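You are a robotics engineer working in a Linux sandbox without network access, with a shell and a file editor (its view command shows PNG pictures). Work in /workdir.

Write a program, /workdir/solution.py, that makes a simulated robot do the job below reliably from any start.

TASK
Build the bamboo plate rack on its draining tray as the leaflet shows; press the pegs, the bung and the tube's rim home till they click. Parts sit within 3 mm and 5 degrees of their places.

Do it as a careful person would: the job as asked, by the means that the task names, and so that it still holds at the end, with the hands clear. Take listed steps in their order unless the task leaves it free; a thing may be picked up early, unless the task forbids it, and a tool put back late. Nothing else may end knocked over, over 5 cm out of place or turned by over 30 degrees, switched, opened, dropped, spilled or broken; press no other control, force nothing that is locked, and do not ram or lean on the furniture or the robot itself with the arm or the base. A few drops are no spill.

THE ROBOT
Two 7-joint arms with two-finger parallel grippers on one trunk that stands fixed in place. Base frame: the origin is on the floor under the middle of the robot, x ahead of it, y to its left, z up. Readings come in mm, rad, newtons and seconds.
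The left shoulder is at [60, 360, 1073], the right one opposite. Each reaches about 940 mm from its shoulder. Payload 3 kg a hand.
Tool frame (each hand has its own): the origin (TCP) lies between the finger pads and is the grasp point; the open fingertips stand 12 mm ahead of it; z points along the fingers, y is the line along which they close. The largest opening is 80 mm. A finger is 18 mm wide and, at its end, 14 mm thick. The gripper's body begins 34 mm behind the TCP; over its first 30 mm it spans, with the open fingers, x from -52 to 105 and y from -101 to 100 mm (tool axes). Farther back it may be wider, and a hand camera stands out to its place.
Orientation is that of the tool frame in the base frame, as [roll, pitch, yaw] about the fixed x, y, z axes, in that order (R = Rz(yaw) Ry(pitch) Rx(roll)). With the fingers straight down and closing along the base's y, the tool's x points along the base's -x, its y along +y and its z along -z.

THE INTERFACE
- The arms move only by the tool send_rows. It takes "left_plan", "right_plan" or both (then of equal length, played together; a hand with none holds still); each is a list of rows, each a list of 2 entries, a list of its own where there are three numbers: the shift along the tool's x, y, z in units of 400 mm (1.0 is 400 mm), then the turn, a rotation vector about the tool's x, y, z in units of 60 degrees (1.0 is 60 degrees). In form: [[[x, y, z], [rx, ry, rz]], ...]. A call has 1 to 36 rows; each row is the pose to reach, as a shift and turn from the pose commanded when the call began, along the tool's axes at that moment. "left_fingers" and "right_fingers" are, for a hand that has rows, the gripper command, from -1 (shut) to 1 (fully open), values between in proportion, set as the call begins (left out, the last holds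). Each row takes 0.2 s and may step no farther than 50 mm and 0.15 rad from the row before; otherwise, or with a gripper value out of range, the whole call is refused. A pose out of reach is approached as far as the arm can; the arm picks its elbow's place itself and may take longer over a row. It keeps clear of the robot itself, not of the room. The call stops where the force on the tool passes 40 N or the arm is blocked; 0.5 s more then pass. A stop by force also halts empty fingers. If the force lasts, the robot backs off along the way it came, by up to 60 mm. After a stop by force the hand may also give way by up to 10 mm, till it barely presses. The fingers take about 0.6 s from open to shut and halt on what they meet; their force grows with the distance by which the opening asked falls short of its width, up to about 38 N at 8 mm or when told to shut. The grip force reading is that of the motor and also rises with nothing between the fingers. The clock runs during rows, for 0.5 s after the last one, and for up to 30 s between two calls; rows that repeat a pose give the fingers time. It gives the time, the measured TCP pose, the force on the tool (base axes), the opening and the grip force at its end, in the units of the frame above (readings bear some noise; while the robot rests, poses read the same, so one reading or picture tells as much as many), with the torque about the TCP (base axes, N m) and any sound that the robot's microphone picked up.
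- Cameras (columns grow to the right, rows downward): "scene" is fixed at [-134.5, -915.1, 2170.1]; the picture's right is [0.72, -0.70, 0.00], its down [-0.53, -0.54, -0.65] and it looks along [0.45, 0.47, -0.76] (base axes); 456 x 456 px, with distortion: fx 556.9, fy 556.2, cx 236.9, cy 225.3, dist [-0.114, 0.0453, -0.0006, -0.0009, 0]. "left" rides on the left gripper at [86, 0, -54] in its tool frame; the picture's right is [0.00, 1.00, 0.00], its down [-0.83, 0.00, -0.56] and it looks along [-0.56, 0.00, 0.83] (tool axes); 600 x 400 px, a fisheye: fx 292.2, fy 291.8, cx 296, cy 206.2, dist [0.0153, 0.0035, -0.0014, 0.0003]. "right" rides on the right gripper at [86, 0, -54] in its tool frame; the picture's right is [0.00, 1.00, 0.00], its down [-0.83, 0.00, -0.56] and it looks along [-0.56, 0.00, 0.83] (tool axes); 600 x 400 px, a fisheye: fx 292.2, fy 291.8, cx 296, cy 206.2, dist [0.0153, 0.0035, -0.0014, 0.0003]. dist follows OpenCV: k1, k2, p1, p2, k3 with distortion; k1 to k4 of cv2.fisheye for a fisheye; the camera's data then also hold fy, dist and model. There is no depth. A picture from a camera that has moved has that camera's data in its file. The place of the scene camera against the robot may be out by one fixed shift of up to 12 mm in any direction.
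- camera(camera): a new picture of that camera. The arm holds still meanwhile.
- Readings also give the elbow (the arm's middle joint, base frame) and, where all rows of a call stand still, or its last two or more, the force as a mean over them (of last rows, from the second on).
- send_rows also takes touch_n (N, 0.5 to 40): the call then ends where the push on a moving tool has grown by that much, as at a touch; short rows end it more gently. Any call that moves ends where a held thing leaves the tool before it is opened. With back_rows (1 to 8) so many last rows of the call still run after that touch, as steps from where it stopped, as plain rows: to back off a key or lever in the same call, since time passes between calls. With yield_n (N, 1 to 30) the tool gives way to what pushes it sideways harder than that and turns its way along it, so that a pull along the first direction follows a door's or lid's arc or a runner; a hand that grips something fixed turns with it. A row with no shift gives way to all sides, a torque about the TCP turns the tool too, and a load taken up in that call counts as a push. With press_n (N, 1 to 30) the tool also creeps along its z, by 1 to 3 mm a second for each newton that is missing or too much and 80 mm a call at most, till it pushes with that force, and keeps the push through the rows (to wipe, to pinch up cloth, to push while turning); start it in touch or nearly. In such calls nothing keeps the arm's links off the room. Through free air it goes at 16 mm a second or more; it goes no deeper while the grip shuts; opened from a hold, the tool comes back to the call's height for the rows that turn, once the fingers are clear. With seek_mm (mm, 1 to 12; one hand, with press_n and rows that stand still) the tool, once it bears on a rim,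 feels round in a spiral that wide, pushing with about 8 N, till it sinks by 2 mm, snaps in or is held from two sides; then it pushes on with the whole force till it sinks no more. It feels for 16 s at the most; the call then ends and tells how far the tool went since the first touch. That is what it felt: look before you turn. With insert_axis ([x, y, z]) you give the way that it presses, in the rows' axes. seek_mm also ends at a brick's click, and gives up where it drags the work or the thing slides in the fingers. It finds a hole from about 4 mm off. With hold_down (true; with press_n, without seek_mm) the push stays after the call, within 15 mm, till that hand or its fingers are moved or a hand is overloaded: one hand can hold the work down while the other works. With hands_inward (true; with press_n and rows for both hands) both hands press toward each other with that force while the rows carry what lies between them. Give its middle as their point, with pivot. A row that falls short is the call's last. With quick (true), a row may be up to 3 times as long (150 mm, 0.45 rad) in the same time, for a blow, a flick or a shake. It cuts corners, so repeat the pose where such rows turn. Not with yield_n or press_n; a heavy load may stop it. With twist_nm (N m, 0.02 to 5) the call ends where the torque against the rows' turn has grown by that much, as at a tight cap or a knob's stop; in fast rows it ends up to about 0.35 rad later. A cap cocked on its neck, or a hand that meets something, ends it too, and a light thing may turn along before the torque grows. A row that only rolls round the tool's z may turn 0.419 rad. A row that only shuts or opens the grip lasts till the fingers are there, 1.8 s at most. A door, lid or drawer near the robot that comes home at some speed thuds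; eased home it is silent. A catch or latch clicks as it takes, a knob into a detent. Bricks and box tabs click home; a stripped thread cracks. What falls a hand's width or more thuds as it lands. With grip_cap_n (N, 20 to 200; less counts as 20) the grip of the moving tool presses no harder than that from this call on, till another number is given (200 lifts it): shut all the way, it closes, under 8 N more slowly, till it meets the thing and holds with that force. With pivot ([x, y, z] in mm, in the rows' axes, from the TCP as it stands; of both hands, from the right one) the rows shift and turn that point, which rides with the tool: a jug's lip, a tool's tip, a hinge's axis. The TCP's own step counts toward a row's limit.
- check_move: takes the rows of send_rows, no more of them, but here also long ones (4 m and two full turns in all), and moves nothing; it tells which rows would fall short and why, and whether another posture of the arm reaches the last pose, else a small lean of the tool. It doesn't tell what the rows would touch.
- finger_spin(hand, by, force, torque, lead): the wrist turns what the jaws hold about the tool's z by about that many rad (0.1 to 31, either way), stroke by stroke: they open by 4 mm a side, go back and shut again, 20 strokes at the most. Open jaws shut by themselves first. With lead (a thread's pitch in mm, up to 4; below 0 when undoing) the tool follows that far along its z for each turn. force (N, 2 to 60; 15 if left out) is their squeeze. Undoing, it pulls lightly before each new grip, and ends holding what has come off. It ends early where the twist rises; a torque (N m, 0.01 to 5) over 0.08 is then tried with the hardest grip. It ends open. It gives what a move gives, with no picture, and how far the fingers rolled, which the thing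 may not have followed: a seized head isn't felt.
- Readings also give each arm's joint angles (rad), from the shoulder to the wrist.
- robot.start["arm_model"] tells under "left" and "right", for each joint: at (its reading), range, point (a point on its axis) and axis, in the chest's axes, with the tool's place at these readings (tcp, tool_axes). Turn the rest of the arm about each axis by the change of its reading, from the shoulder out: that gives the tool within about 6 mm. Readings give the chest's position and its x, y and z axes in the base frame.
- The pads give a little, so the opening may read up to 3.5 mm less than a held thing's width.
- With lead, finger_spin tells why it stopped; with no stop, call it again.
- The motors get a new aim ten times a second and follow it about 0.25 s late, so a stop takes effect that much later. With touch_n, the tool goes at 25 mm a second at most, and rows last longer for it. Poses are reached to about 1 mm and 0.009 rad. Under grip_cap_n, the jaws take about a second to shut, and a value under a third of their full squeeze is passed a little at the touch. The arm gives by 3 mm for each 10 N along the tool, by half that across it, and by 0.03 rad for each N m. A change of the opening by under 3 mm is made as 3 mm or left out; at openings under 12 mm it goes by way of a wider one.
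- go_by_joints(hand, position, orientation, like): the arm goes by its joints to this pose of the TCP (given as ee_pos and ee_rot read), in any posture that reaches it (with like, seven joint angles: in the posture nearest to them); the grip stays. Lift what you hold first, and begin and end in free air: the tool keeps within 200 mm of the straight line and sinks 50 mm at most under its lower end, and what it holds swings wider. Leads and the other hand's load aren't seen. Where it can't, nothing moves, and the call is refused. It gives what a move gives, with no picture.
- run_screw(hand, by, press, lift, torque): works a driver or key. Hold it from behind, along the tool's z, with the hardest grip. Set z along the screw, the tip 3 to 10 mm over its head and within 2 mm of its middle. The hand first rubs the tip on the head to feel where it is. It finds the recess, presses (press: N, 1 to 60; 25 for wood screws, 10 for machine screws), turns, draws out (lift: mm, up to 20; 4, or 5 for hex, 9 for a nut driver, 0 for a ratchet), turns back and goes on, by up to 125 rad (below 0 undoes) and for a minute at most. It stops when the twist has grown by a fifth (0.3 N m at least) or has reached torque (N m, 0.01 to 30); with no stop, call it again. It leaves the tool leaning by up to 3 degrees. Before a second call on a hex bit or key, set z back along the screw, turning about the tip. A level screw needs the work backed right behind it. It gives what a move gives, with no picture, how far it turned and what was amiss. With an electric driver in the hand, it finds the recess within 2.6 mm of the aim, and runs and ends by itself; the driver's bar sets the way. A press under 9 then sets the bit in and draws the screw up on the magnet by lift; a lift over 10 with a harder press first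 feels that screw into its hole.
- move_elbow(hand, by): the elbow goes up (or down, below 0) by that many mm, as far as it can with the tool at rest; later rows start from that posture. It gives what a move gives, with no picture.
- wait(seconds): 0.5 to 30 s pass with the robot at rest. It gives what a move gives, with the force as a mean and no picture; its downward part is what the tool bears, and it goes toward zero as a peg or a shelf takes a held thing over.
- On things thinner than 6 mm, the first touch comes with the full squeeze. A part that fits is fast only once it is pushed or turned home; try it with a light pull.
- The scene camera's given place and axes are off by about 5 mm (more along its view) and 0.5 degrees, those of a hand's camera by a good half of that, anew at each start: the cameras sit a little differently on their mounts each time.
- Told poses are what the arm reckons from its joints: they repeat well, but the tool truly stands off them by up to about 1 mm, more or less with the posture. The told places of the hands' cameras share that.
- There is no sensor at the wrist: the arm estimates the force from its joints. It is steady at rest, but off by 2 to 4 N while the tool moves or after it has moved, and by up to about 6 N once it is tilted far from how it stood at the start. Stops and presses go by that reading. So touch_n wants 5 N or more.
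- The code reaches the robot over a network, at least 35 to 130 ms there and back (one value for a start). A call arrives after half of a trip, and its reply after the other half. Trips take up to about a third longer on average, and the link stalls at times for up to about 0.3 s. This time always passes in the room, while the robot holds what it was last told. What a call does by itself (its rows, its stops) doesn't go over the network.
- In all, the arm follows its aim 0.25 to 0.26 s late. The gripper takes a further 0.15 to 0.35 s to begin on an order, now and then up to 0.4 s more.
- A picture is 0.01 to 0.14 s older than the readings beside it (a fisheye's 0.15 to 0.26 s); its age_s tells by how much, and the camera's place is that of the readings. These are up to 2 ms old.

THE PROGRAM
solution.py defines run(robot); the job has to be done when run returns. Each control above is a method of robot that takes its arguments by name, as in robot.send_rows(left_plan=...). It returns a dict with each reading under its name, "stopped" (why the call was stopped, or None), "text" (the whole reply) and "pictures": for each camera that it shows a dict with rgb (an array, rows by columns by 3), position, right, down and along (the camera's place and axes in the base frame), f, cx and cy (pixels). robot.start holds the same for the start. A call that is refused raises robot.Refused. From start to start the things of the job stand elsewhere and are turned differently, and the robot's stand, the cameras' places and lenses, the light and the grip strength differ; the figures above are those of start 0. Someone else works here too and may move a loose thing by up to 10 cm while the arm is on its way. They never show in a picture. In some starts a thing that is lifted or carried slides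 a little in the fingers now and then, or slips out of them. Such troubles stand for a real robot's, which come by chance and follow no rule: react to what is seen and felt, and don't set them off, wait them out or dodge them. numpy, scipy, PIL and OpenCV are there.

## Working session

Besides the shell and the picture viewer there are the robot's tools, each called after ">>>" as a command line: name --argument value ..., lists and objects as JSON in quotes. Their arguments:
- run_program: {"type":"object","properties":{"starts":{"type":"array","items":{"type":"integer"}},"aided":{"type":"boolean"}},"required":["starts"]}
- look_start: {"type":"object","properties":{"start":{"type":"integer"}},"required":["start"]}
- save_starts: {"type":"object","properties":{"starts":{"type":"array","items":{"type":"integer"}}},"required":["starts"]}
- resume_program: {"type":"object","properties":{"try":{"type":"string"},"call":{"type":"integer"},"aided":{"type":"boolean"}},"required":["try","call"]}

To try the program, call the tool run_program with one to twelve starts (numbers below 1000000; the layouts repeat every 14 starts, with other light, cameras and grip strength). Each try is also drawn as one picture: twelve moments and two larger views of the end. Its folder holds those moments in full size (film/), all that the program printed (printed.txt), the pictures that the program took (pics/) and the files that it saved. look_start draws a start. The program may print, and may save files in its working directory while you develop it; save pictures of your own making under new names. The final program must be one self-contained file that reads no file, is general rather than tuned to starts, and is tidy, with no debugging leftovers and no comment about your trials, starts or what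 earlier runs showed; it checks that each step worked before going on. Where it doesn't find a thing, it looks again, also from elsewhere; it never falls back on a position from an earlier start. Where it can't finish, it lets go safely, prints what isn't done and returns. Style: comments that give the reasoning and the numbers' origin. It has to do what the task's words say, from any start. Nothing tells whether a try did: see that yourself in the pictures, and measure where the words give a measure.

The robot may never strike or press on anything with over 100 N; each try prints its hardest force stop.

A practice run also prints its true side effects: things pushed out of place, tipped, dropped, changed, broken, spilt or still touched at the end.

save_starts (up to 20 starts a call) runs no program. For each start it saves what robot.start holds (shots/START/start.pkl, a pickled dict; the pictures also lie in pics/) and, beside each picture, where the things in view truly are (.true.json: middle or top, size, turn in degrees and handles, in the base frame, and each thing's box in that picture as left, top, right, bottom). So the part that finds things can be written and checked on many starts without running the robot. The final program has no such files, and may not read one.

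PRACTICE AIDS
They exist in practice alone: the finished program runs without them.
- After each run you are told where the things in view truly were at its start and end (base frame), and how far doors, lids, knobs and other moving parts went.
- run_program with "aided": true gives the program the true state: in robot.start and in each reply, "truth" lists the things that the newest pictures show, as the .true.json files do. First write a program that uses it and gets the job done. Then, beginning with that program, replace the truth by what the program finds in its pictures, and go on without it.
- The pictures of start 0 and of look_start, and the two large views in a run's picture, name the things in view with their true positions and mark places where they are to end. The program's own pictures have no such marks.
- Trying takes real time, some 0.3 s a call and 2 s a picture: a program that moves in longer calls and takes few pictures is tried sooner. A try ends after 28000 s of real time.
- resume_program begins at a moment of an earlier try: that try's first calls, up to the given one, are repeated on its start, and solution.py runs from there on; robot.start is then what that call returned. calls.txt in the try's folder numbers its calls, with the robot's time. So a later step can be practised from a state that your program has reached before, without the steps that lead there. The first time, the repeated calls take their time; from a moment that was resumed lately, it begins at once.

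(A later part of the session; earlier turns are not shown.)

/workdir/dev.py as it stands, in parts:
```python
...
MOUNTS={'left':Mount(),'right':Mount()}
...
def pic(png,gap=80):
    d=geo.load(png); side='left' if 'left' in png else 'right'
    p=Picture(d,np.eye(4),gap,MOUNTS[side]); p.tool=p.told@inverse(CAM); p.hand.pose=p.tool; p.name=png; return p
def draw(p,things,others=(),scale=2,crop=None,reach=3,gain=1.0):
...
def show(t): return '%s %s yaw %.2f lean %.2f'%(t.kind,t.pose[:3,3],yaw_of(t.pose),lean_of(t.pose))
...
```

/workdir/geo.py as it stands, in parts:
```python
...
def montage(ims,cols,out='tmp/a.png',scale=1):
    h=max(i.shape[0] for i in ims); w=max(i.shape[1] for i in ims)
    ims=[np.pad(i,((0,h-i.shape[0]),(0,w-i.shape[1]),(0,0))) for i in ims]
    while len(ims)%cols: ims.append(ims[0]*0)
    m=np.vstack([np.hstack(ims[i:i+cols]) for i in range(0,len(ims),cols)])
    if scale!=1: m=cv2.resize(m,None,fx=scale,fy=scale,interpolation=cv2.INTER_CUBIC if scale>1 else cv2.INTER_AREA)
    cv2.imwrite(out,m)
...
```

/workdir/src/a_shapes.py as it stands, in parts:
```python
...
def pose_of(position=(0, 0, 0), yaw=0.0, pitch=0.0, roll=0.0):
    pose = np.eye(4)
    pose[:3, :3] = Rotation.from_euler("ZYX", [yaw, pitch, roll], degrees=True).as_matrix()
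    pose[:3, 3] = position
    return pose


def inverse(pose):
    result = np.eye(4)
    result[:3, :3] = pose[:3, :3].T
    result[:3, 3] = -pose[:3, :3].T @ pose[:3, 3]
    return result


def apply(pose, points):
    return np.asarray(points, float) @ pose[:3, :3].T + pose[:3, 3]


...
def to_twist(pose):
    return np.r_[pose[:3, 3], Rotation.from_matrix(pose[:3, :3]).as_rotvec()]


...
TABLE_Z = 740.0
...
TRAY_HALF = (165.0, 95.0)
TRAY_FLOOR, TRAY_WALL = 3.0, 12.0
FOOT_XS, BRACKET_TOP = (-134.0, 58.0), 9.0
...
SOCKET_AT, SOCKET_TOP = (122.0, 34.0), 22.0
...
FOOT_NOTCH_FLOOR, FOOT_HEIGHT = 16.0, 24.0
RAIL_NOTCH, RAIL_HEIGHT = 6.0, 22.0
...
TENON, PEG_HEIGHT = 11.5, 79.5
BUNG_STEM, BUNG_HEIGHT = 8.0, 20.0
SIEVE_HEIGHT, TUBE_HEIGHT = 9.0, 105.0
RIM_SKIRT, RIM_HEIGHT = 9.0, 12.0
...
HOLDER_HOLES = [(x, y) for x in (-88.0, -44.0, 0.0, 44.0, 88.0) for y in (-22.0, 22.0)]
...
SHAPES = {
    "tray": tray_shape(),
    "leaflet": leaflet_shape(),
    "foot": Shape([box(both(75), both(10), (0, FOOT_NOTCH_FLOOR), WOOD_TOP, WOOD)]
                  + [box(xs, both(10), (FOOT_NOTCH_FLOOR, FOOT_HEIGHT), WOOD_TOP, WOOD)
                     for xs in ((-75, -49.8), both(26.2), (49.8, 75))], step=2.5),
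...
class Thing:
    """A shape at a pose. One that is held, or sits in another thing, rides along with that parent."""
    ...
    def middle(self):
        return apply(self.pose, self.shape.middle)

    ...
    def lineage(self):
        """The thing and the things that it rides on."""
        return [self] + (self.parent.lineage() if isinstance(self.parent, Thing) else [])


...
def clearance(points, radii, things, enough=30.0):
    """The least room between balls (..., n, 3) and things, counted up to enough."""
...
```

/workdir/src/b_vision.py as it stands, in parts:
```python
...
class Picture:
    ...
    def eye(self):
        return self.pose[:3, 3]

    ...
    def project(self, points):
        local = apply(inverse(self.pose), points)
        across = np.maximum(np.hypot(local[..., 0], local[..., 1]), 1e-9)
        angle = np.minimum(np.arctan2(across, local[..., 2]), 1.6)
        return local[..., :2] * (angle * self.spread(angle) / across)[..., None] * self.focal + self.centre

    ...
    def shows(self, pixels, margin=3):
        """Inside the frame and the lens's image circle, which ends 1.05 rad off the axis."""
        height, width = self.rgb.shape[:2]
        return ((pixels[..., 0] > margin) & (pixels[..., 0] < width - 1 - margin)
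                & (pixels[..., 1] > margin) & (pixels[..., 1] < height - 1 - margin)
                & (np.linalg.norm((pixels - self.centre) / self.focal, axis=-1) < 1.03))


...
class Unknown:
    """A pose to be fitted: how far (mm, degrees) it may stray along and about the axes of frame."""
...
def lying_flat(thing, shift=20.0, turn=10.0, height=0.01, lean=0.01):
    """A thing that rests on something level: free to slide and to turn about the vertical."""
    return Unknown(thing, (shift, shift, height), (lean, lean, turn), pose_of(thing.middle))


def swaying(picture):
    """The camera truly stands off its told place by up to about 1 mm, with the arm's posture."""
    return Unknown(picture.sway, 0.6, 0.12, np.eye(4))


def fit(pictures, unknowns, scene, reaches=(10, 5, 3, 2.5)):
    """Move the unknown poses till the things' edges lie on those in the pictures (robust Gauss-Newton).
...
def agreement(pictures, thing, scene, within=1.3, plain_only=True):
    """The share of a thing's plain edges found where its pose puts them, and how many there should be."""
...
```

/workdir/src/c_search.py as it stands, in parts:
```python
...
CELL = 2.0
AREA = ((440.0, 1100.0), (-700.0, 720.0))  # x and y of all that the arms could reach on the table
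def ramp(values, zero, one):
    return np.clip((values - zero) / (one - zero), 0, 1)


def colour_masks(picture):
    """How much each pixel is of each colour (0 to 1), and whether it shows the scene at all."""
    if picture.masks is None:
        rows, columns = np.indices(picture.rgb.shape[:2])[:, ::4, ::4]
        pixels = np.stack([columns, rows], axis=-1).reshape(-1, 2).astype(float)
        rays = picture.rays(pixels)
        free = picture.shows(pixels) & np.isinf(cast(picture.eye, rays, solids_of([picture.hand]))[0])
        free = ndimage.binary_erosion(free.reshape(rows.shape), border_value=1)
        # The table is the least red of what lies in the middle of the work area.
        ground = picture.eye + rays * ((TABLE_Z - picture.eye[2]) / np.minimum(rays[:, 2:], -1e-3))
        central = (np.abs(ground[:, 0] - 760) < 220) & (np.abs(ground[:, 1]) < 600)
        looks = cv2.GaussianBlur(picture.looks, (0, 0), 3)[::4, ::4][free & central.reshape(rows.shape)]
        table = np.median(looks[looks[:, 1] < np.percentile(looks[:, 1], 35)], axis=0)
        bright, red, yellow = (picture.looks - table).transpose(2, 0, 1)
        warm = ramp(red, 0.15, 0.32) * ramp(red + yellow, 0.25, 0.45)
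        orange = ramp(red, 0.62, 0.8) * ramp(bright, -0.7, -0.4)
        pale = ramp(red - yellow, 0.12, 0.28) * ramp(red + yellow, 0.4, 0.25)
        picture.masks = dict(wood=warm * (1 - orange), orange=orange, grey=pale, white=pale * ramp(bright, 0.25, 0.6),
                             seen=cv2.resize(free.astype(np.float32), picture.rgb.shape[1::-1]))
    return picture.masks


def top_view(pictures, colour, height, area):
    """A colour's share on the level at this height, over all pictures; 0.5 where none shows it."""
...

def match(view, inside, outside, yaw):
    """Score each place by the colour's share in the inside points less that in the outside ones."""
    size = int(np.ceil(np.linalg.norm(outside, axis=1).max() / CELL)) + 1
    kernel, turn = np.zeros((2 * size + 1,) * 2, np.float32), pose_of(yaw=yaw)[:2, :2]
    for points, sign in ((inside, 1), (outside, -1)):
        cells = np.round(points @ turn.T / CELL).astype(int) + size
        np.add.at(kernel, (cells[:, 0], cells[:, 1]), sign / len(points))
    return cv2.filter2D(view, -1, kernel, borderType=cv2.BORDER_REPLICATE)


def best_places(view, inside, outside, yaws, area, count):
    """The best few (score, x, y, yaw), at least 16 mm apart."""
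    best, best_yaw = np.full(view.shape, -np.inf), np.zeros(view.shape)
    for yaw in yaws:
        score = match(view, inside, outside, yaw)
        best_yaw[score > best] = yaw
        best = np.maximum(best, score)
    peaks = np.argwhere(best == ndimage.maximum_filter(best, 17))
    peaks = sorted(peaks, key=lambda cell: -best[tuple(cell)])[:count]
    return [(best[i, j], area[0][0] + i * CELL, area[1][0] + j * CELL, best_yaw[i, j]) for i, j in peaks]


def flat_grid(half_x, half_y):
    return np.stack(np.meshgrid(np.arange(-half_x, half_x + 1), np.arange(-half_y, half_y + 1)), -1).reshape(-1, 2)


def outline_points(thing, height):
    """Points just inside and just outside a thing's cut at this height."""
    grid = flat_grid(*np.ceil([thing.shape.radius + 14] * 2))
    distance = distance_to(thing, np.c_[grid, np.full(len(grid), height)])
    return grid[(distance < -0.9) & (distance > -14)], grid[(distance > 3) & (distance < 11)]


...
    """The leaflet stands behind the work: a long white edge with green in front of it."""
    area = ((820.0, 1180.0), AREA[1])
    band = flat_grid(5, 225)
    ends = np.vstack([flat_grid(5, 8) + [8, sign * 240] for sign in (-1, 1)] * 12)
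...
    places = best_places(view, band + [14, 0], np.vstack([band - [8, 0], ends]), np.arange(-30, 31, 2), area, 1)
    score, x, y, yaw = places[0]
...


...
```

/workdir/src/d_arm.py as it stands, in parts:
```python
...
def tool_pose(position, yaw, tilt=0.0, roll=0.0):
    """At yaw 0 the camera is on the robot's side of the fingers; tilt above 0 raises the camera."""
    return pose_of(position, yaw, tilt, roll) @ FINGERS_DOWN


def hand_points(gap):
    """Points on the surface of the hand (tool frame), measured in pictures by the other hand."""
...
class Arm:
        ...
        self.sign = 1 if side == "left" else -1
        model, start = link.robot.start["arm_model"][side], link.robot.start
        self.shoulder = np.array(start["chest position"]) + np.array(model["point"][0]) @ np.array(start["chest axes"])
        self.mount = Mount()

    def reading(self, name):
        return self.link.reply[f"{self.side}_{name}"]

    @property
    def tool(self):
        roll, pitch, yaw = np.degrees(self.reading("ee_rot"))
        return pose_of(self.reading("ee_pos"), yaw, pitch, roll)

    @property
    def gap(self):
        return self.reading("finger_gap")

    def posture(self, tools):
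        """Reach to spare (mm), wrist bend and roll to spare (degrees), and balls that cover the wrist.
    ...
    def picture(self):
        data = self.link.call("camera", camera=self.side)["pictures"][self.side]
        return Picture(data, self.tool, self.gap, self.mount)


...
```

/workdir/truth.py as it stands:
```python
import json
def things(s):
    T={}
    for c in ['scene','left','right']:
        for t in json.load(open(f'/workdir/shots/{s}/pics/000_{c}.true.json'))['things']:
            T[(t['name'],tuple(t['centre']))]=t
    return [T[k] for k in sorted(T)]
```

View /workdir/tmp/a.png

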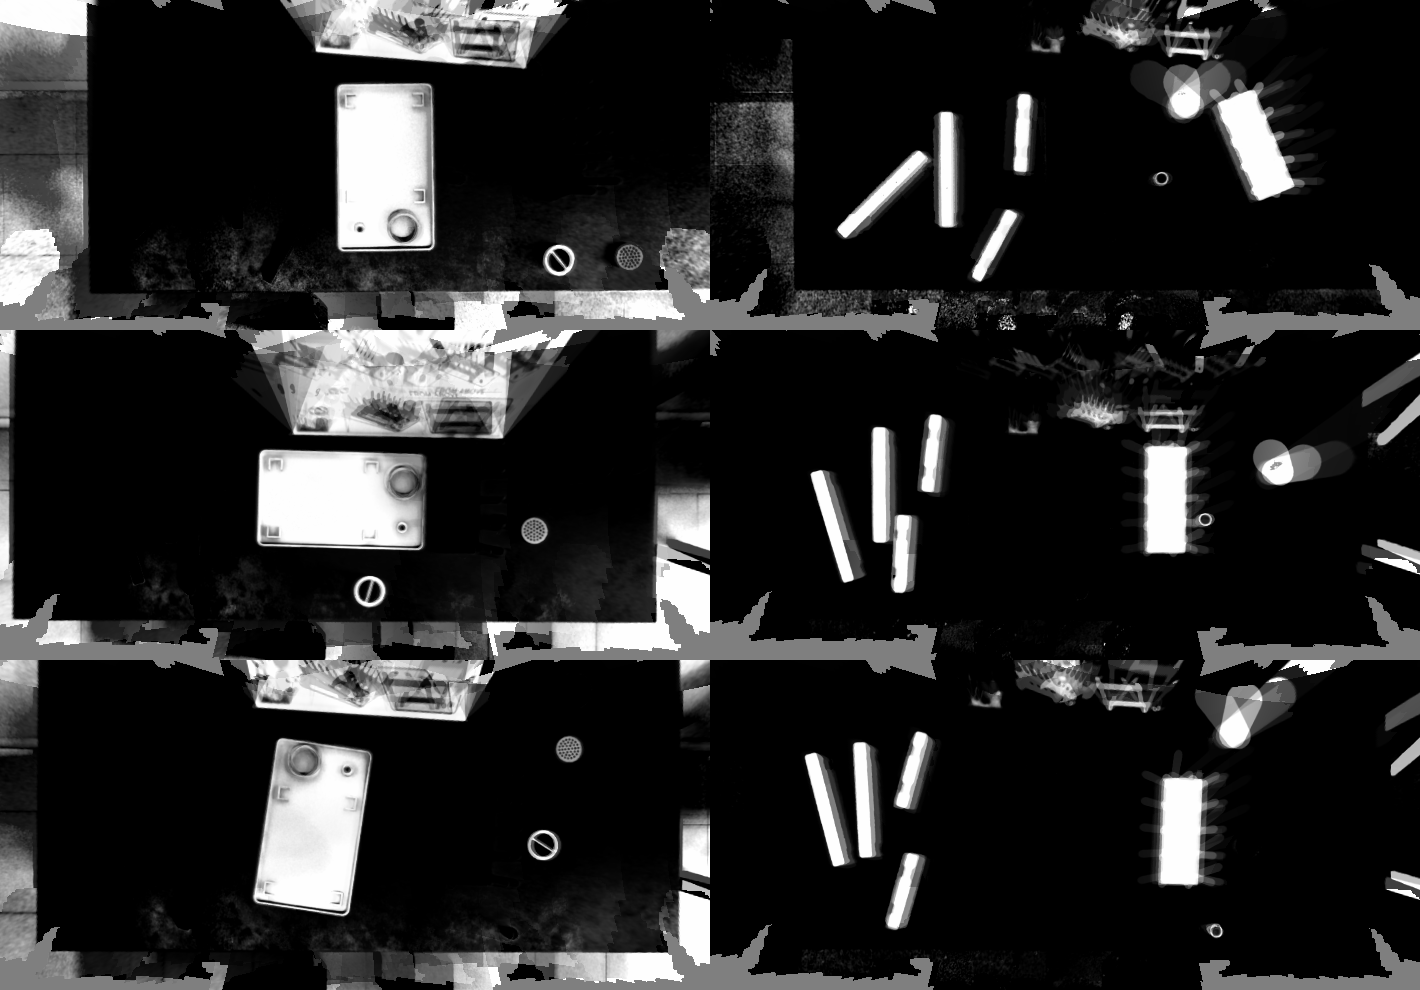

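```bash
cd /workdir && ./py - <<'E'
s=open('src/c_search.py').read()
s=s.replace('''        picture.masks = dict(wood=warm * (1 - orange), orange=orange, grey=pale, white=pale * ramp(bright, 0.25, 0.6),
''','''        picture.masks = dict(wood=warm * (1 - orange), orange=orange, grey=pale, white=pale * ramp(bright, 0.25, 0.6),
                             green=ramp(red, 0.17, 0.09),
''')
old=s[s.index('def find_leaflet'):]
new='''def find_table(pictures):
    """The outline of the table top: the hull of the largest green patch."""
    patches, _ = ndimage.label(ndimage.binary_opening(top_view(pictures, "green", 0, AREA) > 0.6, iterations=8))
    cells = np.argwhere(patches == 1 + np.bincount(patches.ravel(), minlength=2)[1:].argmax())
    return cv2.convexHull(np.float32(cells * CELL + np.array(AREA)[:, 0]))


def inside(outline, points):
    """How far the outermost of the points lies inside the outline."""
    corners = cv2.convexHull(np.float32(points[:, :2]))[:, 0]
    return min(cv2.pointPolygonTest(outline, corner.tolist(), True) for corner in corners)


def find_leaflet(pictures):
    """The leaflet stands behind the work: a long white edge with green in front of it."""
    area = ((820.0, 1180.0), AREA[1])
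    band = flat_grid(5, 225)
    ends = np.vstack([flat_grid(5, 8) + [8, sign * 240] for sign in (-1, 1)] * 12)
    view = top_view(pictures, "white", 6, area)
    places = best_places(view, band + [14, 0], np.vstack([band - [8, 0], ends]), np.arange(-30, 31, 2), area, 1)
    score, x, y, yaw = places[0]
    return Thing("leaflet", pose_of((x, y, TABLE_Z), yaw)) if score > 0.35 else None


# For each kind: its colour, the height of the cut that is matched, and the angle after which that cut repeats.
SEARCH = {"tray": ("white", 2.0, 180), "tube": ("wood", 100.0, 0), "holder": ("wood", 13.0, 180),
          "rail": ("wood", 19.0, 180), "foot": ("wood", 14.0, 180), "bung": ("orange", 16.0, 0),
          "rim": ("white", 10.5, 180), "sieve": ("grey", 7.0, 0)}


def nearest_pictures(pictures, thing, count=3):
    showing = [picture for picture in pictures if picture.shows(picture.project(thing.middle), margin=10)]
    return sorted(showing, key=lambda picture: np.linalg.norm(picture.eye - thing.middle))[:count]


def overlaps(thing, scene, depth=3.0):
    """Whether the thing would lie that deep in another one; on the table, the tray counts as filled."""
    points = np.vstack([thing.points, thing.middle])
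    for other in scene:
        local = np.abs(apply(inverse(other.pose), points))
        if other.kind == "tray" and thing.points[:, 2].min() < TABLE_Z + 1 and (local[:, :2] < TRAY_HALF).all(1).any():
            return True
    return clearance(points, 0, scene) < -depth


def search(pictures, kind, scene, table=None, candidates=6):
    """The place where the pictures best show a thing of this kind standing on the table, or None."""
    colour, height, period = SEARCH[kind]
    within, around = outline_points(Thing(kind, np.eye(4)), height)
    view = top_view(pictures, colour, height, AREA)
    if kind == "tube":  # only the tube is wood both low down and this high up
        view = np.minimum(view, top_view(pictures, colour, 50.0, AREA))
    yaws = np.arange(0, max(period, 1), np.clip(150 / SHAPES[kind].radius, 2, 6))
    found = []
    for score, x, y, yaw in best_places(view, within, around, yaws, AREA, 60):
        for turn in (0, 180) if kind == "tray" else (0,):
            thing = Thing(kind, pose_of((x, y, TABLE_Z), yaw + turn))
            views = nearest_pictures(pictures, thing)
            if (score < 0.15 or len(found) >= candidates or not views or overlaps(thing, scene)
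                    or table is not None and inside(table, thing.middle[None]) < 0):
                continue
            fit(views, [lying_flat(thing)], scene, reaches=(8, 5, 3))
            share, total = agreement(views, thing, scene, within=2.0, plain_only=kind != "tray")
            found.append((share * (total > 8), thing))
    share, thing = max(found, key=lambda entry: entry[0], default=(0, None))
    return thing if share > 0.45 else None
'''
s=s.replace(old,new)
s=s.replace("def match(view, inside, outside, yaw):","def match(view, within, around, yaw):").replace("share in the inside points less that in the outside ones","share in the points within less that in the points around")
s=s.replace("np.linalg.norm(outside, axis=1)","np.linalg.norm(around, axis=1)").replace("((inside, 1), (outside, -1))","((within, 1), (around, -1))")
s=s.replace("def best_places(view, inside, outside, yaws","def best_places(view, within, around, yaws").replace("match(view, inside, outside, yaw)","match(view, within, around, yaw)")
open('src/c_search.py','w').write(s)

s=open('src/d_arm.py').read()
s=s.replace('''    @property
    def gap(self):''','''    pose = tool  # a held thing rides on the tool

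    @property
    def gap(self):''')
open('src/d_arm.py','w').write(s)
E
cat > src/e_plan.py <<'E'


# ----------------------------------------------------------------------------
# Planning: which hand takes a part, and how, so that it can also put it down.
# ----------------------------------------------------------------------------

# width: across the jaws; opening: of the jaws on the way in and out; tip: of the fingers above the part's underside;
# period: the turn after which it fits its seat again; entry: how far it sinks into the seat.
Grip = namedtuple("Grip", "width opening tip period entry")
GRIPS = {
    "foot": Grip(20.0, 40.0, 7.0, 180, BRACKET_TOP - TRAY_FLOOR),
    "rail": Grip(22.0, 42.0, 6.0, 180, FOOT_HEIGHT - FOOT_NOTCH_FLOOR + RAIL_NOTCH),
    "peg": Grip(13.0, 28.0, 56.0, 15, TENON),
    "bung": Grip(21.0, 38.0, 9.5, 15, BUNG_STEM),
    "sieve": Grip(54.0, 68.0, 4.0, 15, SOCKET_TOP - TRAY_FLOOR),
    "tube": Grip(54.0, 72.0, 80.0, 15, SOCKET_TOP - TRAY_FLOOR - SIEVE_HEIGHT),
    "rim": Grip(59.6, 74.0, 2.0, 180, RIM_SKIRT),
}
BARS = ("foot", "rail")
TILTS = (0.0, 20.0, 27.0, 34.0, 40.0, 45.0)
LOOK_HEIGHT = 45.0  # of the tool above a grasp, for the picture before it
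Plan = namedtuple("Plan", "cost arm hold roll")


def tip_depth(tilt):
    """How far the fingers' lowest corner (12 mm ahead, 9 mm aside) lies under the TCP."""
    return 12 * np.cos(np.radians(tilt)) + 9 * np.abs(np.sin(np.radians(tilt)))


def holds_of(kind):
    """Tool poses in the part's frame (by yaw, then all the rest), and how much less good each is."""
    offsets = np.arange(-90, 91, 15) if kind == "rail" else np.arange(-60, 61, 15) if kind == "foot" else [0]
    choices = list(itertools.product(TILTS, offsets))
    holds = np.array([tool_pose((offset, 0, GRIPS[kind].tip + tip_depth(tilt)), 0, tilt) for tilt, offset in choices])
    costs = np.array([0.3 * (tilt / 45) ** 2 + 0.5 * (offset / 90) ** 2 for tilt, offset in choices])
    turns = np.array([pose_of(yaw=yaw) for yaw in range(0, 360, 180 if kind in BARS else 15)])
    return turns[:, None] @ holds, costs


def rolls_of(kind):
    """A bar at the end of the reach may be taken or set down leaning; 12 degrees gain 40 mm and still fit."""
    angles = (0, -6, 6, -12, 12) if kind in BARS else (0,)
    rolls = [pose_of((0, 0, 3 + 10 * abs(np.sin(np.radians(angle)))), roll=angle) @ pose_of((0, 0, -3))
             for angle in angles]
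    return np.array(rolls), np.abs(angles) / 10


def shortfall(value, least, wish):
    """0 at the wish and above, 1 at the least that will do, endless below it."""
    return np.where(value < least, np.inf, np.maximum((wish - value) / (wish - least), 0) ** 2)


def rate(arm, tools, opening, scene):
    """How awkward each tool pose is for the arm, among these things."""
    shape, tools = tools.shape[:-2], tools.reshape(-1, 4, 4)
    raised = tools.copy()
    raised[:, 2, 3] += LOOK_HEIGHT
    cost = np.zeros(len(tools))
    for poses in (raised, tools):
        reach, bend, roll, balls = arm.posture(poses)
        cost = np.maximum(cost, shortfall(reach, 4, 30) + shortfall(bend, 5, 15) + shortfall(roll, 22, 45))
    able = np.isfinite(cost)
    points = hand_points(opening)
    world = points @ tools[able, :3, :3].transpose(0, 2, 1) + tools[able, None, :3, 3]
    tips = points[:, 2] > -10
    # The fingertips work close to what carries the part, whose place is known best.
    fixed = [thing for thing in scene if thing.lineage()[-1].kind == "tray" and thing.kind != "peg"]
    loose = [thing for thing in scene if thing not in fixed]
    near = np.minimum(clearance(world[:, tips], 0, fixed, 1.0), world[:, tips, 2].min(axis=1) - TABLE_Z)
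    room = np.min([clearance(world[:, tips], 0, loose, 12.0), clearance(world[:, ~tips], 2, scene, 12.0),
                   world[:, ~tips, 2].min(axis=1) - 2 - TABLE_Z, clearance(balls[able], 62, scene, 12.0)], axis=0)
    cost[able] += np.where(near < 0.5, np.inf, shortfall(room, 2.5, 12))
    return cost.reshape(shape)


def rate_picks(arm, kind, pose, scene):
    """For each hold, the cost of taking a part from this pose, and the best roll to take it with."""
    (holds, costs), (rolls, roll_costs) = holds_of(kind), rolls_of(kind)
    rated = rate(arm, pose @ rolls[:, None, None] @ holds, GRIPS[kind].opening, scene) + roll_costs[:, None, None]
    return rated.min(axis=0) + costs, rolls[rated.argmin(axis=0)]


def rate_puts(arm, kind, pose, holds, scene):
    """For each of these holds, the cost of setting a part down at this pose, and the best roll and turn for it."""
    rolls, roll_costs = rolls_of(kind)
    turns = np.array([pose_of(yaw=yaw) for yaw in range(0, 360, GRIPS[kind].period)])
    tools = pose @ rolls[:, None, None] @ turns[:, None] @ holds
    rated = (rate(arm, tools, GRIPS[kind].opening, scene) + roll_costs[:, None, None]).reshape(-1, len(holds))
    roll, turn = np.divmod(rated.argmin(axis=0), len(turns))
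    return rated.min(axis=0), rolls[roll], turns[turn]


def rate_all_puts(arm, kind, pose, scene):
    """The same costs for all holds; those that differ by the part's period cost the same."""
    holds, _ = holds_of(kind)
    repeats = 360 // GRIPS[kind].period
    distinct = holds[:len(holds) // repeats]
    costs = rate_puts(arm, kind, pose, distinct.reshape(-1, 4, 4), scene)[0]
    return np.tile(costs.reshape(distinct.shape[:2]), (repeats, 1))


def cheapest(kind, picks, puts):
    """The best plan from each arm's costs of taking and of setting down."""
    plans = []
    for arm, (costs, rolls) in picks.items():
        total = costs + puts[arm]
        index = np.unravel_index(total.argmin(), total.shape)
        plans.append(Plan(total[index], arm, holds_of(kind)[0][index], rolls[index]))
    return min(plans, key=lambda plan: plan.cost)


def resting_places(kind, scene, table):
    """Free places on the table, in the zone that both arms reach."""
    yaws = range(0, 180, 30) if kind in BARS else range(0, 180, 60) if kind == "rim" else (0,)
    for x, y, yaw in itertools.product(range(540, 821, 40), range(-320, 321, 40), yaws):
        thing = Thing(kind, pose_of((x, y, TABLE_Z), yaw))
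        if inside(table, thing.points) > 20 and not overlaps(thing, scene, depth=-22.0):
            yield thing.pose


DETOUR = 2.0  # the cost of putting a part down on the way and taking it anew


def plan_move(arms, part, seat, scene, table):
    """How to take the part, and where to: its seat, or a resting place if no one hold serves both ends."""
    kind, scene = part.kind, [thing for thing in scene if thing is not part]
    picks = {arm: rate_picks(arm, kind, part.pose, scene) for arm in arms}
    puts = {arm: rate_all_puts(arm, kind, seat.pose, scene) for arm in arms}
    best, goal = cheapest(kind, picks, puts), seat
    least = DETOUR + min(costs.min() for costs, _ in picks.values()) + min(costs.min() for costs in puts.values())
    if kind == "peg" or best.cost <= least:  # a peg does not stand safely by itself
        return best, goal
    places = sorted(resting_places(kind, scene, table), key=lambda pose: np.hypot(pose[0, 3] - 500, pose[1, 3]))
    for pose in places[:60]:
        first = cheapest(kind, picks, {arm: rate_all_puts(arm, kind, pose, scene) for arm in arms})
        if first.cost + DETOUR < best.cost:
            second = cheapest(kind, {arm: rate_picks(arm, kind, pose, scene) for arm in arms}, puts)
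            if first.cost + second.cost + DETOUR < best.cost:
                best, goal = first._replace(cost=first.cost + second.cost + DETOUR), Thing(kind, pose)
    return best, goal
E
cat > tmp/t4.py <<'E'
from dev import *
import time
from truth import things
for s in (4,8,12):
    MOUNTS['left'].local=np.eye(4); MOUNTS['right'].local=np.eye(4)
    ps=[pic(f) for f in sorted(glob.glob(f'runs/008_start{s}/pics/*_left.png')+glob.glob(f'runs/008_start{s}/pics/*_right.png')) if '000_' not in f]
    t0=time.time()
    tray=search(ps,'tray',[],candidates=2)
    un=[lying_flat(tray)]+[Unknown(m,(3,3,5),0.4,np.eye(4)) for m in MOUNTS.values()]
    fit(ps,un,[],reaches=(10,6,4,3))
    table=find_table(ps); print(table.min(0),table.max(0))
    scene=[tray,find_leaflet(ps)]
    for kind in ('tube','holder','rail','rail','foot','foot','bung','rim','sieve'):
        r=search(ps,kind,scene,table); scene.append(r)
    h=scene[3]
    for at in HOLDER_HOLES: scene.append(Thing('peg',h.pose@pose_of((*at,3.5)),parent=h))
    print(time.time()-t0)
    un=[lying_flat(t,3,2) for t in scene if t.parent is None and t.kind!='leaflet']+[Unknown(m,(3,3,5),0.4,np.eye(4)) for m in MOUNTS.values()]+[swaying(p) for p in ps]
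    fit(ps,un,scene,reaches=(4,3,2.5))
    print(show(tray),[to_twist(m.local)*[1,1,1,57.3,57.3,57.3] for m in MOUNTS.values()],agreement(ps,tray,scene),time.time()-t0)
    for p in ps: print('   ',p.name[-14:],to_twist(p.sway.local)*[1,1,1,57.3,57.3,57.3],'%.2f'%agreement([p],tray,scene)[0])
    for t in scene[2:13]: print(show(t),'%.2f %.0f'%agreement(ps,t,scene))
    print([(t['name'][-5:],t['centre'][:2],t['yaw']) for t in things(s) if 'peg' not in t['name']])
E
./py tmp/t4.py
```

```text
[[ 510. -700.]] [[1098.  550.]]
12.877824068069458
tray [763.68 -51.55 740.  ] yaw -179.24 lean 0.00 [array([-3.32,  0.78,  0.93,  0.01,  0.08, -0.4 ]), array([-2.51, -0.06,  0.71,  0.13,  0.38, -0.  ])] (np.float64(0.8725775710233585), np.float64(1606.7507552800687)) 15.574298620223999
    s/007_left.png [ 0.07  0.31 -0.14 -0.04 -0.02  0.07] 0.29
    s/009_left.png [-0.07 -0.17 -0.2   0.03 -0.06 -0.01] 0.49
    s/011_left.png [-0.17 -0.73  0.08  0.08 -0.09  0.01] 0.98
    s/014_left.png [ 0.37  0.12  0.05  0.04  0.14 -0.02] 0.79
    s/016_left.png [-0.26  0.42  0.2  -0.12  0.05 -0.01] 0.93
    /022_right.png [-0.32 -0.12  0.12  0.07  0.05 -0.04] 0.86
    /024_right.png [ 0.04  0.14  0.17 -0.   -0.06 -0.01] 0.95
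    /026_right.png [-0.16  0.85  0.18 -0.06 -0.08 -0.01] 0.98
    /029_right.png [ 0.2  -0.51 -0.19 -0.03  0.08  0.04] 1.00
    /031_right.png [ 0.24 -0.3  -0.28  0.04  0.01  0.02] 0.99
tube [ 893.46 -230.74  740.  ] yaw 2.94 lean 0.00 0.92 238
holder [ 809.   -371.72  740.  ] yaw 22.72 lean 0.00 0.88 416
rail [758.74 244.94 740.  ] yaw 0.25 lean 0.00 0.89 1518
rail [709.45 372.21 740.  ] yaw 134.83 lean 0.00 0.86 860
foot [831.56  93.8  740.  ] yaw 176.78 lean 0.00 0.95 562
foot [608.22 150.47 740.  ] yaw 151.57 lean 0.00 0.88 559
bung [ 741.87 -183.8   740.  ] yaw -0.01 lean 0.00 0.98 135
rim [ 581.25 -397.43  740.  ] yaw 37.79 lean 0.00 0.75 209
sieve [ 583.18 -539.35  740.  ] yaw 0.01 lean 0.00 0.50 62
peg [ 736.33 -426.    743.5 ] yaw 22.72 lean 0.00 0.94 49
peg [ 719.34 -385.41  743.5 ] yaw 22.72 lean 0.00 0.91 38
[(' tube', [892.0, -231.0], -20.0), ('sieve', [583.0, -537.0], -25.0), (' tray', [763.0, -51.0], -179.0), (' foot', [609.0, 151.0], 151.0), (' foot', [832.0, 93.0], -3.0), (' rail', [711.0, 373.0], 135.0), (' rail', [760.0, 245.0], 0.0)]
[[ 510. -598.]] [[1098.  696.]]
12.340466499328613
tray [758.25  35.43 740.  ] yaw -91.54 lean 0.00 [array([ 1.01, -2.67,  9.  , -0.14, -0.19,  0.32]), array([-1.31, -1.55,  1.53,  0.  , -0.22,  0.38])] (np.float64(0.892137195375209), np.float64(1588.2197613587682)) 15.473236083984375
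    s/006_left.png [ 0.33 -0.19 -0.13  0.08  0.03  0.03] 0.48
    s/008_left.png [ 0.36  0.18  0.46 -0.02  0.06  0.05] 1.00
    s/011_left.png [ 0.06  0.74  0.38 -0.12  0.03  0.05] 1.00
    s/013_left.png [-0.76 -0.27 -0.29 -0.01 -0.1  -0.08] 0.99
    s/016_left.png [ 0.1  -0.37 -0.43  0.1  -0.04 -0.06] 0.86
    /021_right.png [-0.41  0.33 -0.06 -0.06  0.04 -0.04] 0.68
    /023_right.png [-0.07 -0.1  -0.03  0.02  0.08  0.03] 0.78
    /026_right.png [ 0.46 -0.81  0.14  0.1   0.03 -0.03] 1.00
    /028_right.png [-0.71 -0.15 -0.26  0.01 -0.1   0.05] 0.88
    /031_right.png [ 0.79  0.71  0.22 -0.08 -0.06 -0.03] 0.91
tube [ 816.8  -418.21  740.  ] yaw 0.78 lean 0.00 0.89 251
holder [ 759.   -194.51  740.  ] yaw -0.34 lean 0.00 0.87 632
rail [705.55 468.91 740.  ] yaw 16.38 lean 0.00 0.89 613
rail [787.86 375.78 740.  ] yaw 0.22 lean 0.00 0.83 824
foot [850.11 273.01 740.  ] yaw 173.71 lean 0.00 0.98 519
foot [651.68 333.14 740.  ] yaw 176.01 lean 0.00 0.90 380
bung [ 719.09 -271.21  740.  ] yaw -0.00 lean 0.00 0.99 88
rim [577.57 -20.12 740.  ] yaw 163.53 lean 0.00 0.85 565
sieve [ 697.36 -348.4   740.  ] yaw 0.00 lean 0.00 0.66 163
peg [ 670.86 -215.98  743.5 ] yaw -0.34 lean 0.00 0.96 87
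peg [ 671.13 -171.98  743.5 ] yaw -0.34 lean 0.00 0.92 43
[(' tube', [819.0, -418.0], 54.0), ('sieve', [699.0, -350.0], -119.0), (' tray', [758.0, 36.0], -91.0), (' foot', [650.0, 332.0], -4.0), (' foot', [849.0, 274.0], -6.0), (' rail', [703.0, 469.0], 17.0), (' rail', [786.0, 376.0], 1.0)]
[[ 512. -644.]] [[1098.  646.]]
12.494753122329712
tray [764.29  92.65 740.  ] yaw -8.44 lean 0.00 [array([ 1.25,  0.15,  0.13, -0.12,  0.24,  0.06]), array([ 1.45,  2.99,  2.54, -0.07, -0.3 ,  0.03])] (np.float64(0.7916991084196642), np.float64(1572.483839480107)) 15.175708532333374
    s/007_left.png [ 0.37 -0.03  0.1   0.03 -0.05  0.02] 0.47
    s/009_left.png [-0.17  0.18  0.11  0.    0.04  0.03] 0.75
    s/011_left.png [-0.72  0.8   0.32 -0.08  0.01  0.05] 1.00
    s/014_left.png [-0.08 -0.81 -0.19 -0.01 -0.03 -0.06] 1.00
    s/016_left.png [ 0.6  -0.12 -0.36  0.06  0.02 -0.04] 1.00
    /022_right.png [ 0.07  0.19 -0.23 -0.04  0.09 -0.07] 0.30
    /024_right.png [ 0.07 -0.11 -0.47 -0.01  0.16  0.07] 0.63
    /026_right.png [ 0.89 -0.23  0.25  0.01  0.   -0.03] 1.00
    /029_right.png [-0.57 -0.17 -0.27  0.11 -0.13 -0.01] 0.59
    /031_right.png [-0.44  0.45  0.68 -0.04 -0.13 -0.  ] 0.65
tube [ 956.14 -329.13  740.  ] yaw 1.15 lean 0.00 0.96 222
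holder [ 756.18 -223.97  740.  ] yaw 177.52 lean 0.00 0.90 655
rail [797.84 483.48 740.  ] yaw 14.44 lean 0.00 0.90 643
rail [817.17 408.12 740.  ] yaw 3.21 lean 0.00 0.89 783
foot [636.93 329.98 740.  ] yaw 164.06 lean 0.00 0.95 349
foot [877.16 312.51 740.  ] yaw 164.64 lean 0.00 0.96 368
bung [ 557.22 -293.43  740.  ] yaw 0.00 lean 0.00 0.98 57
rim [ 728.72 -365.88  740.  ] yaw 57.27 lean 0.00 0.85 315
sieve [ 918.95 -417.47  740.  ] yaw 0.04 lean 0.00 0.62 145
peg [ 845.05 -205.8   743.5 ] yaw 177.52 lean 0.00 0.97 83
peg [ 843.14 -249.76  743.5 ] yaw 177.52 lean 0.00 0.96 72
[(' tube', [957.0, -329.0], 111.0), ('sieve', [921.0, -418.0], -144.0), (' tray', [764.0, 93.0], -8.0), (' foot', [636.0, 330.0], -16.0), (' foot', [876.0, 313.0], 165.0), (' rail', [797.0, 484.0], 15.0), (' rail', [816.0, 408.0], -177.0)]
```

```bash
cd /workdir && cat > tmp/t5.py <<'E'
from dev import *
import time,pickle
ims=[]
for s in (4,8,12):
    MOUNTS['left'].local=np.eye(4); MOUNTS['right'].local=np.eye(4)
    ps=[pic(f) for f in sorted(glob.glob(f'runs/008_start{s}/pics/*_left.png')+glob.glob(f'runs/008_start{s}/pics/*_right.png')) if '000_' not in f]
    tray=search(ps,'tray',[],candidates=2)
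    un=[lying_flat(tray)]+[Unknown(m,(3,3,5),0.4,np.eye(4)) for m in MOUNTS.values()]
    fit(ps,un,[],reaches=(10,6,4,3))
    table=find_table(ps)
    scene=[tray,find_leaflet(ps)]
    for kind in ('tube','holder','rail','rail','foot','foot','bung','rim','sieve'):
        r=search(ps,kind,scene,table); scene.append(r)
    h=scene[3]
    for at in HOLDER_HOLES: scene.append(Thing('peg',h.pose@pose_of((*at,3.5)),parent=h))
    f0=[p.focal.copy() for p in ps]
    for sc in (0.99,0.995,1.0,1.005,1.01):
        for p,f in zip(ps,f0): p.focal=f*sc; p.sway.local=np.eye(4)
        un=[lying_flat(t,3,2) for t in scene if t.parent is None and t.kind!='leaflet']+[Unknown(m,(3,3,5),0.4,np.eye(4)) for m in MOUNTS.values()]+[swaying(p) for p in ps]
        fit(ps,un,scene,reaches=(4,3,2.5))
        out=[]
        for side in ('left','right'):
            q=[p for p in ps if side in p.name]
            a=np.array([agreement(q,t,scene,within=0.6) for t in scene if t.kind!='leaflet'])
            out.append('%s %.3f %s'%(side,(a[:,0]@a[:,1])/a[:,1].sum(),to_twist(MOUNTS[side].local)[:3]))
        print(s,sc,out)
        if sc==1.0 and s!=8: ims+= [draw(ps[i],[t for t in scene if t.kind!='leaflet'],scale=1.6) for i in (0,8)]
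montage(ims,2)
E
./py tmp/t5.py
```

```text
4 0.99 ['left 0.770 [-2.8   1.08  4.66]', 'right 0.801 [-2.77  0.39  4.6 ]']
4 0.995 ['left 0.780 [-3.06  0.88  2.81]', 'right 0.801 [-2.62  0.22  2.65]']
4 1.0 ['left 0.784 [-3.33  0.7   0.92]', 'right 0.803 [-2.48  0.02  0.7 ]']
4 1.005 ['left 0.779 [-3.63  0.53 -0.94]', 'right 0.793 [-2.3  -0.18 -1.25]']
4 1.01 ['left 0.768 [-3.98  0.37 -2.79]', 'right 0.749 [-2.06 -0.3  -3.22]']
8 0.99 ['left 0.772 [ 0.97 -2.1  12.78]', 'right 0.754 [-1.92 -1.19  5.29]']
8 0.995 ['left 0.786 [ 1.11 -2.22 10.88]', 'right 0.760 [-1.58 -1.41  3.37]']
8 1.0 ['left 0.789 [ 1.09 -2.54  9.01]', 'right 0.768 [-1.28 -1.62  1.52]']
8 1.005 ['left 0.785 [ 1.01 -2.91  7.16]', 'right 0.764 [-1.02 -1.82 -0.3 ]']
8 1.01 ['left 0.767 [ 0.92 -3.27  5.28]', 'right 0.748 [-0.69 -2.   -2.12]']
12 0.99 ['left 0.800 [1.1  0.46 3.58]', 'right 0.754 [0.59 2.61 6.21]']
12 0.995 ['left 0.817 [1.15 0.36 1.81]', 'right 0.748 [1.08 2.88 4.26]']
12 1.0 ['left 0.822 [1.22 0.17 0.09]', 'right 0.752 [1.49 3.05 2.47]']
12 1.005 ['left 0.800 [ 1.2  -0.09 -1.67]', 'right 0.728 [1.81 3.21 0.69]']
12 1.01 ['left 0.757 [ 1.13 -0.4  -3.51]', 'right 0.707 [ 2.24  3.31 -1.13]']
```

View /workdir/tmp/a.png

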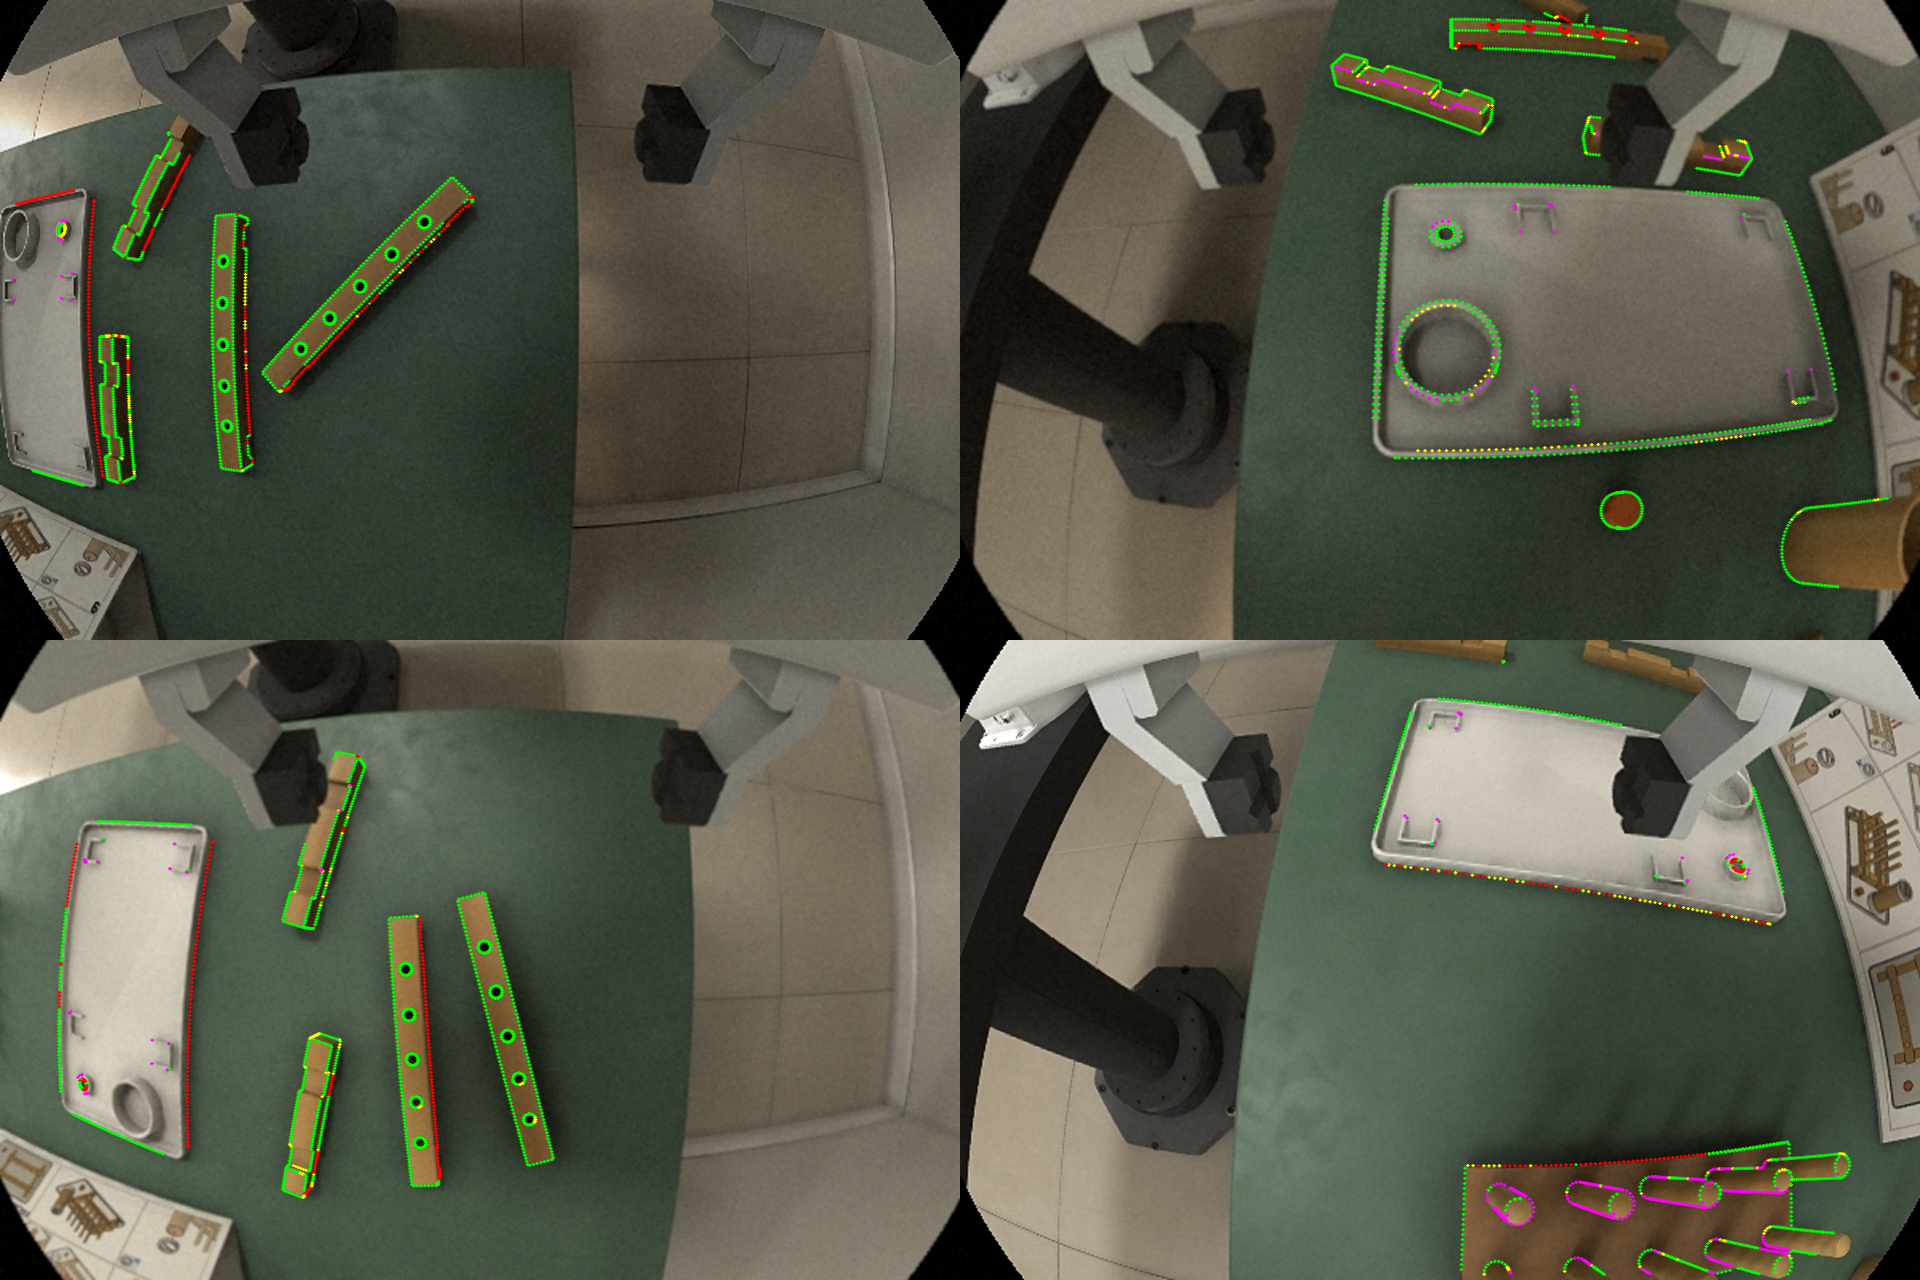

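```bash
cd /workdir && ./py - <<'E'
import cv2,numpy as np,geo
ims=[]
for f,(x,y) in (('runs/008_start12/pics/029_right.png',(170,225)),('runs/008_start4/pics/029_right.png',(430,115)),('runs/008_start12/pics/031_right.png',None or (300,200)),('runs/008_start4/pics/007_left.png',(540,130))):
    im=cv2.imread(f)[max(y-50,0):y+50,max(x-70,0):x+70][::-1,::-1]
    im=np.clip((im/255.)**0.7*300,0,255).astype(np.uint8)
    ims.append(cv2.resize(im,None,fx=5,fy=5,interpolation=cv2.INTER_CUBIC))
geo.montage(ims,2)
E
```

```text
(no output)
```

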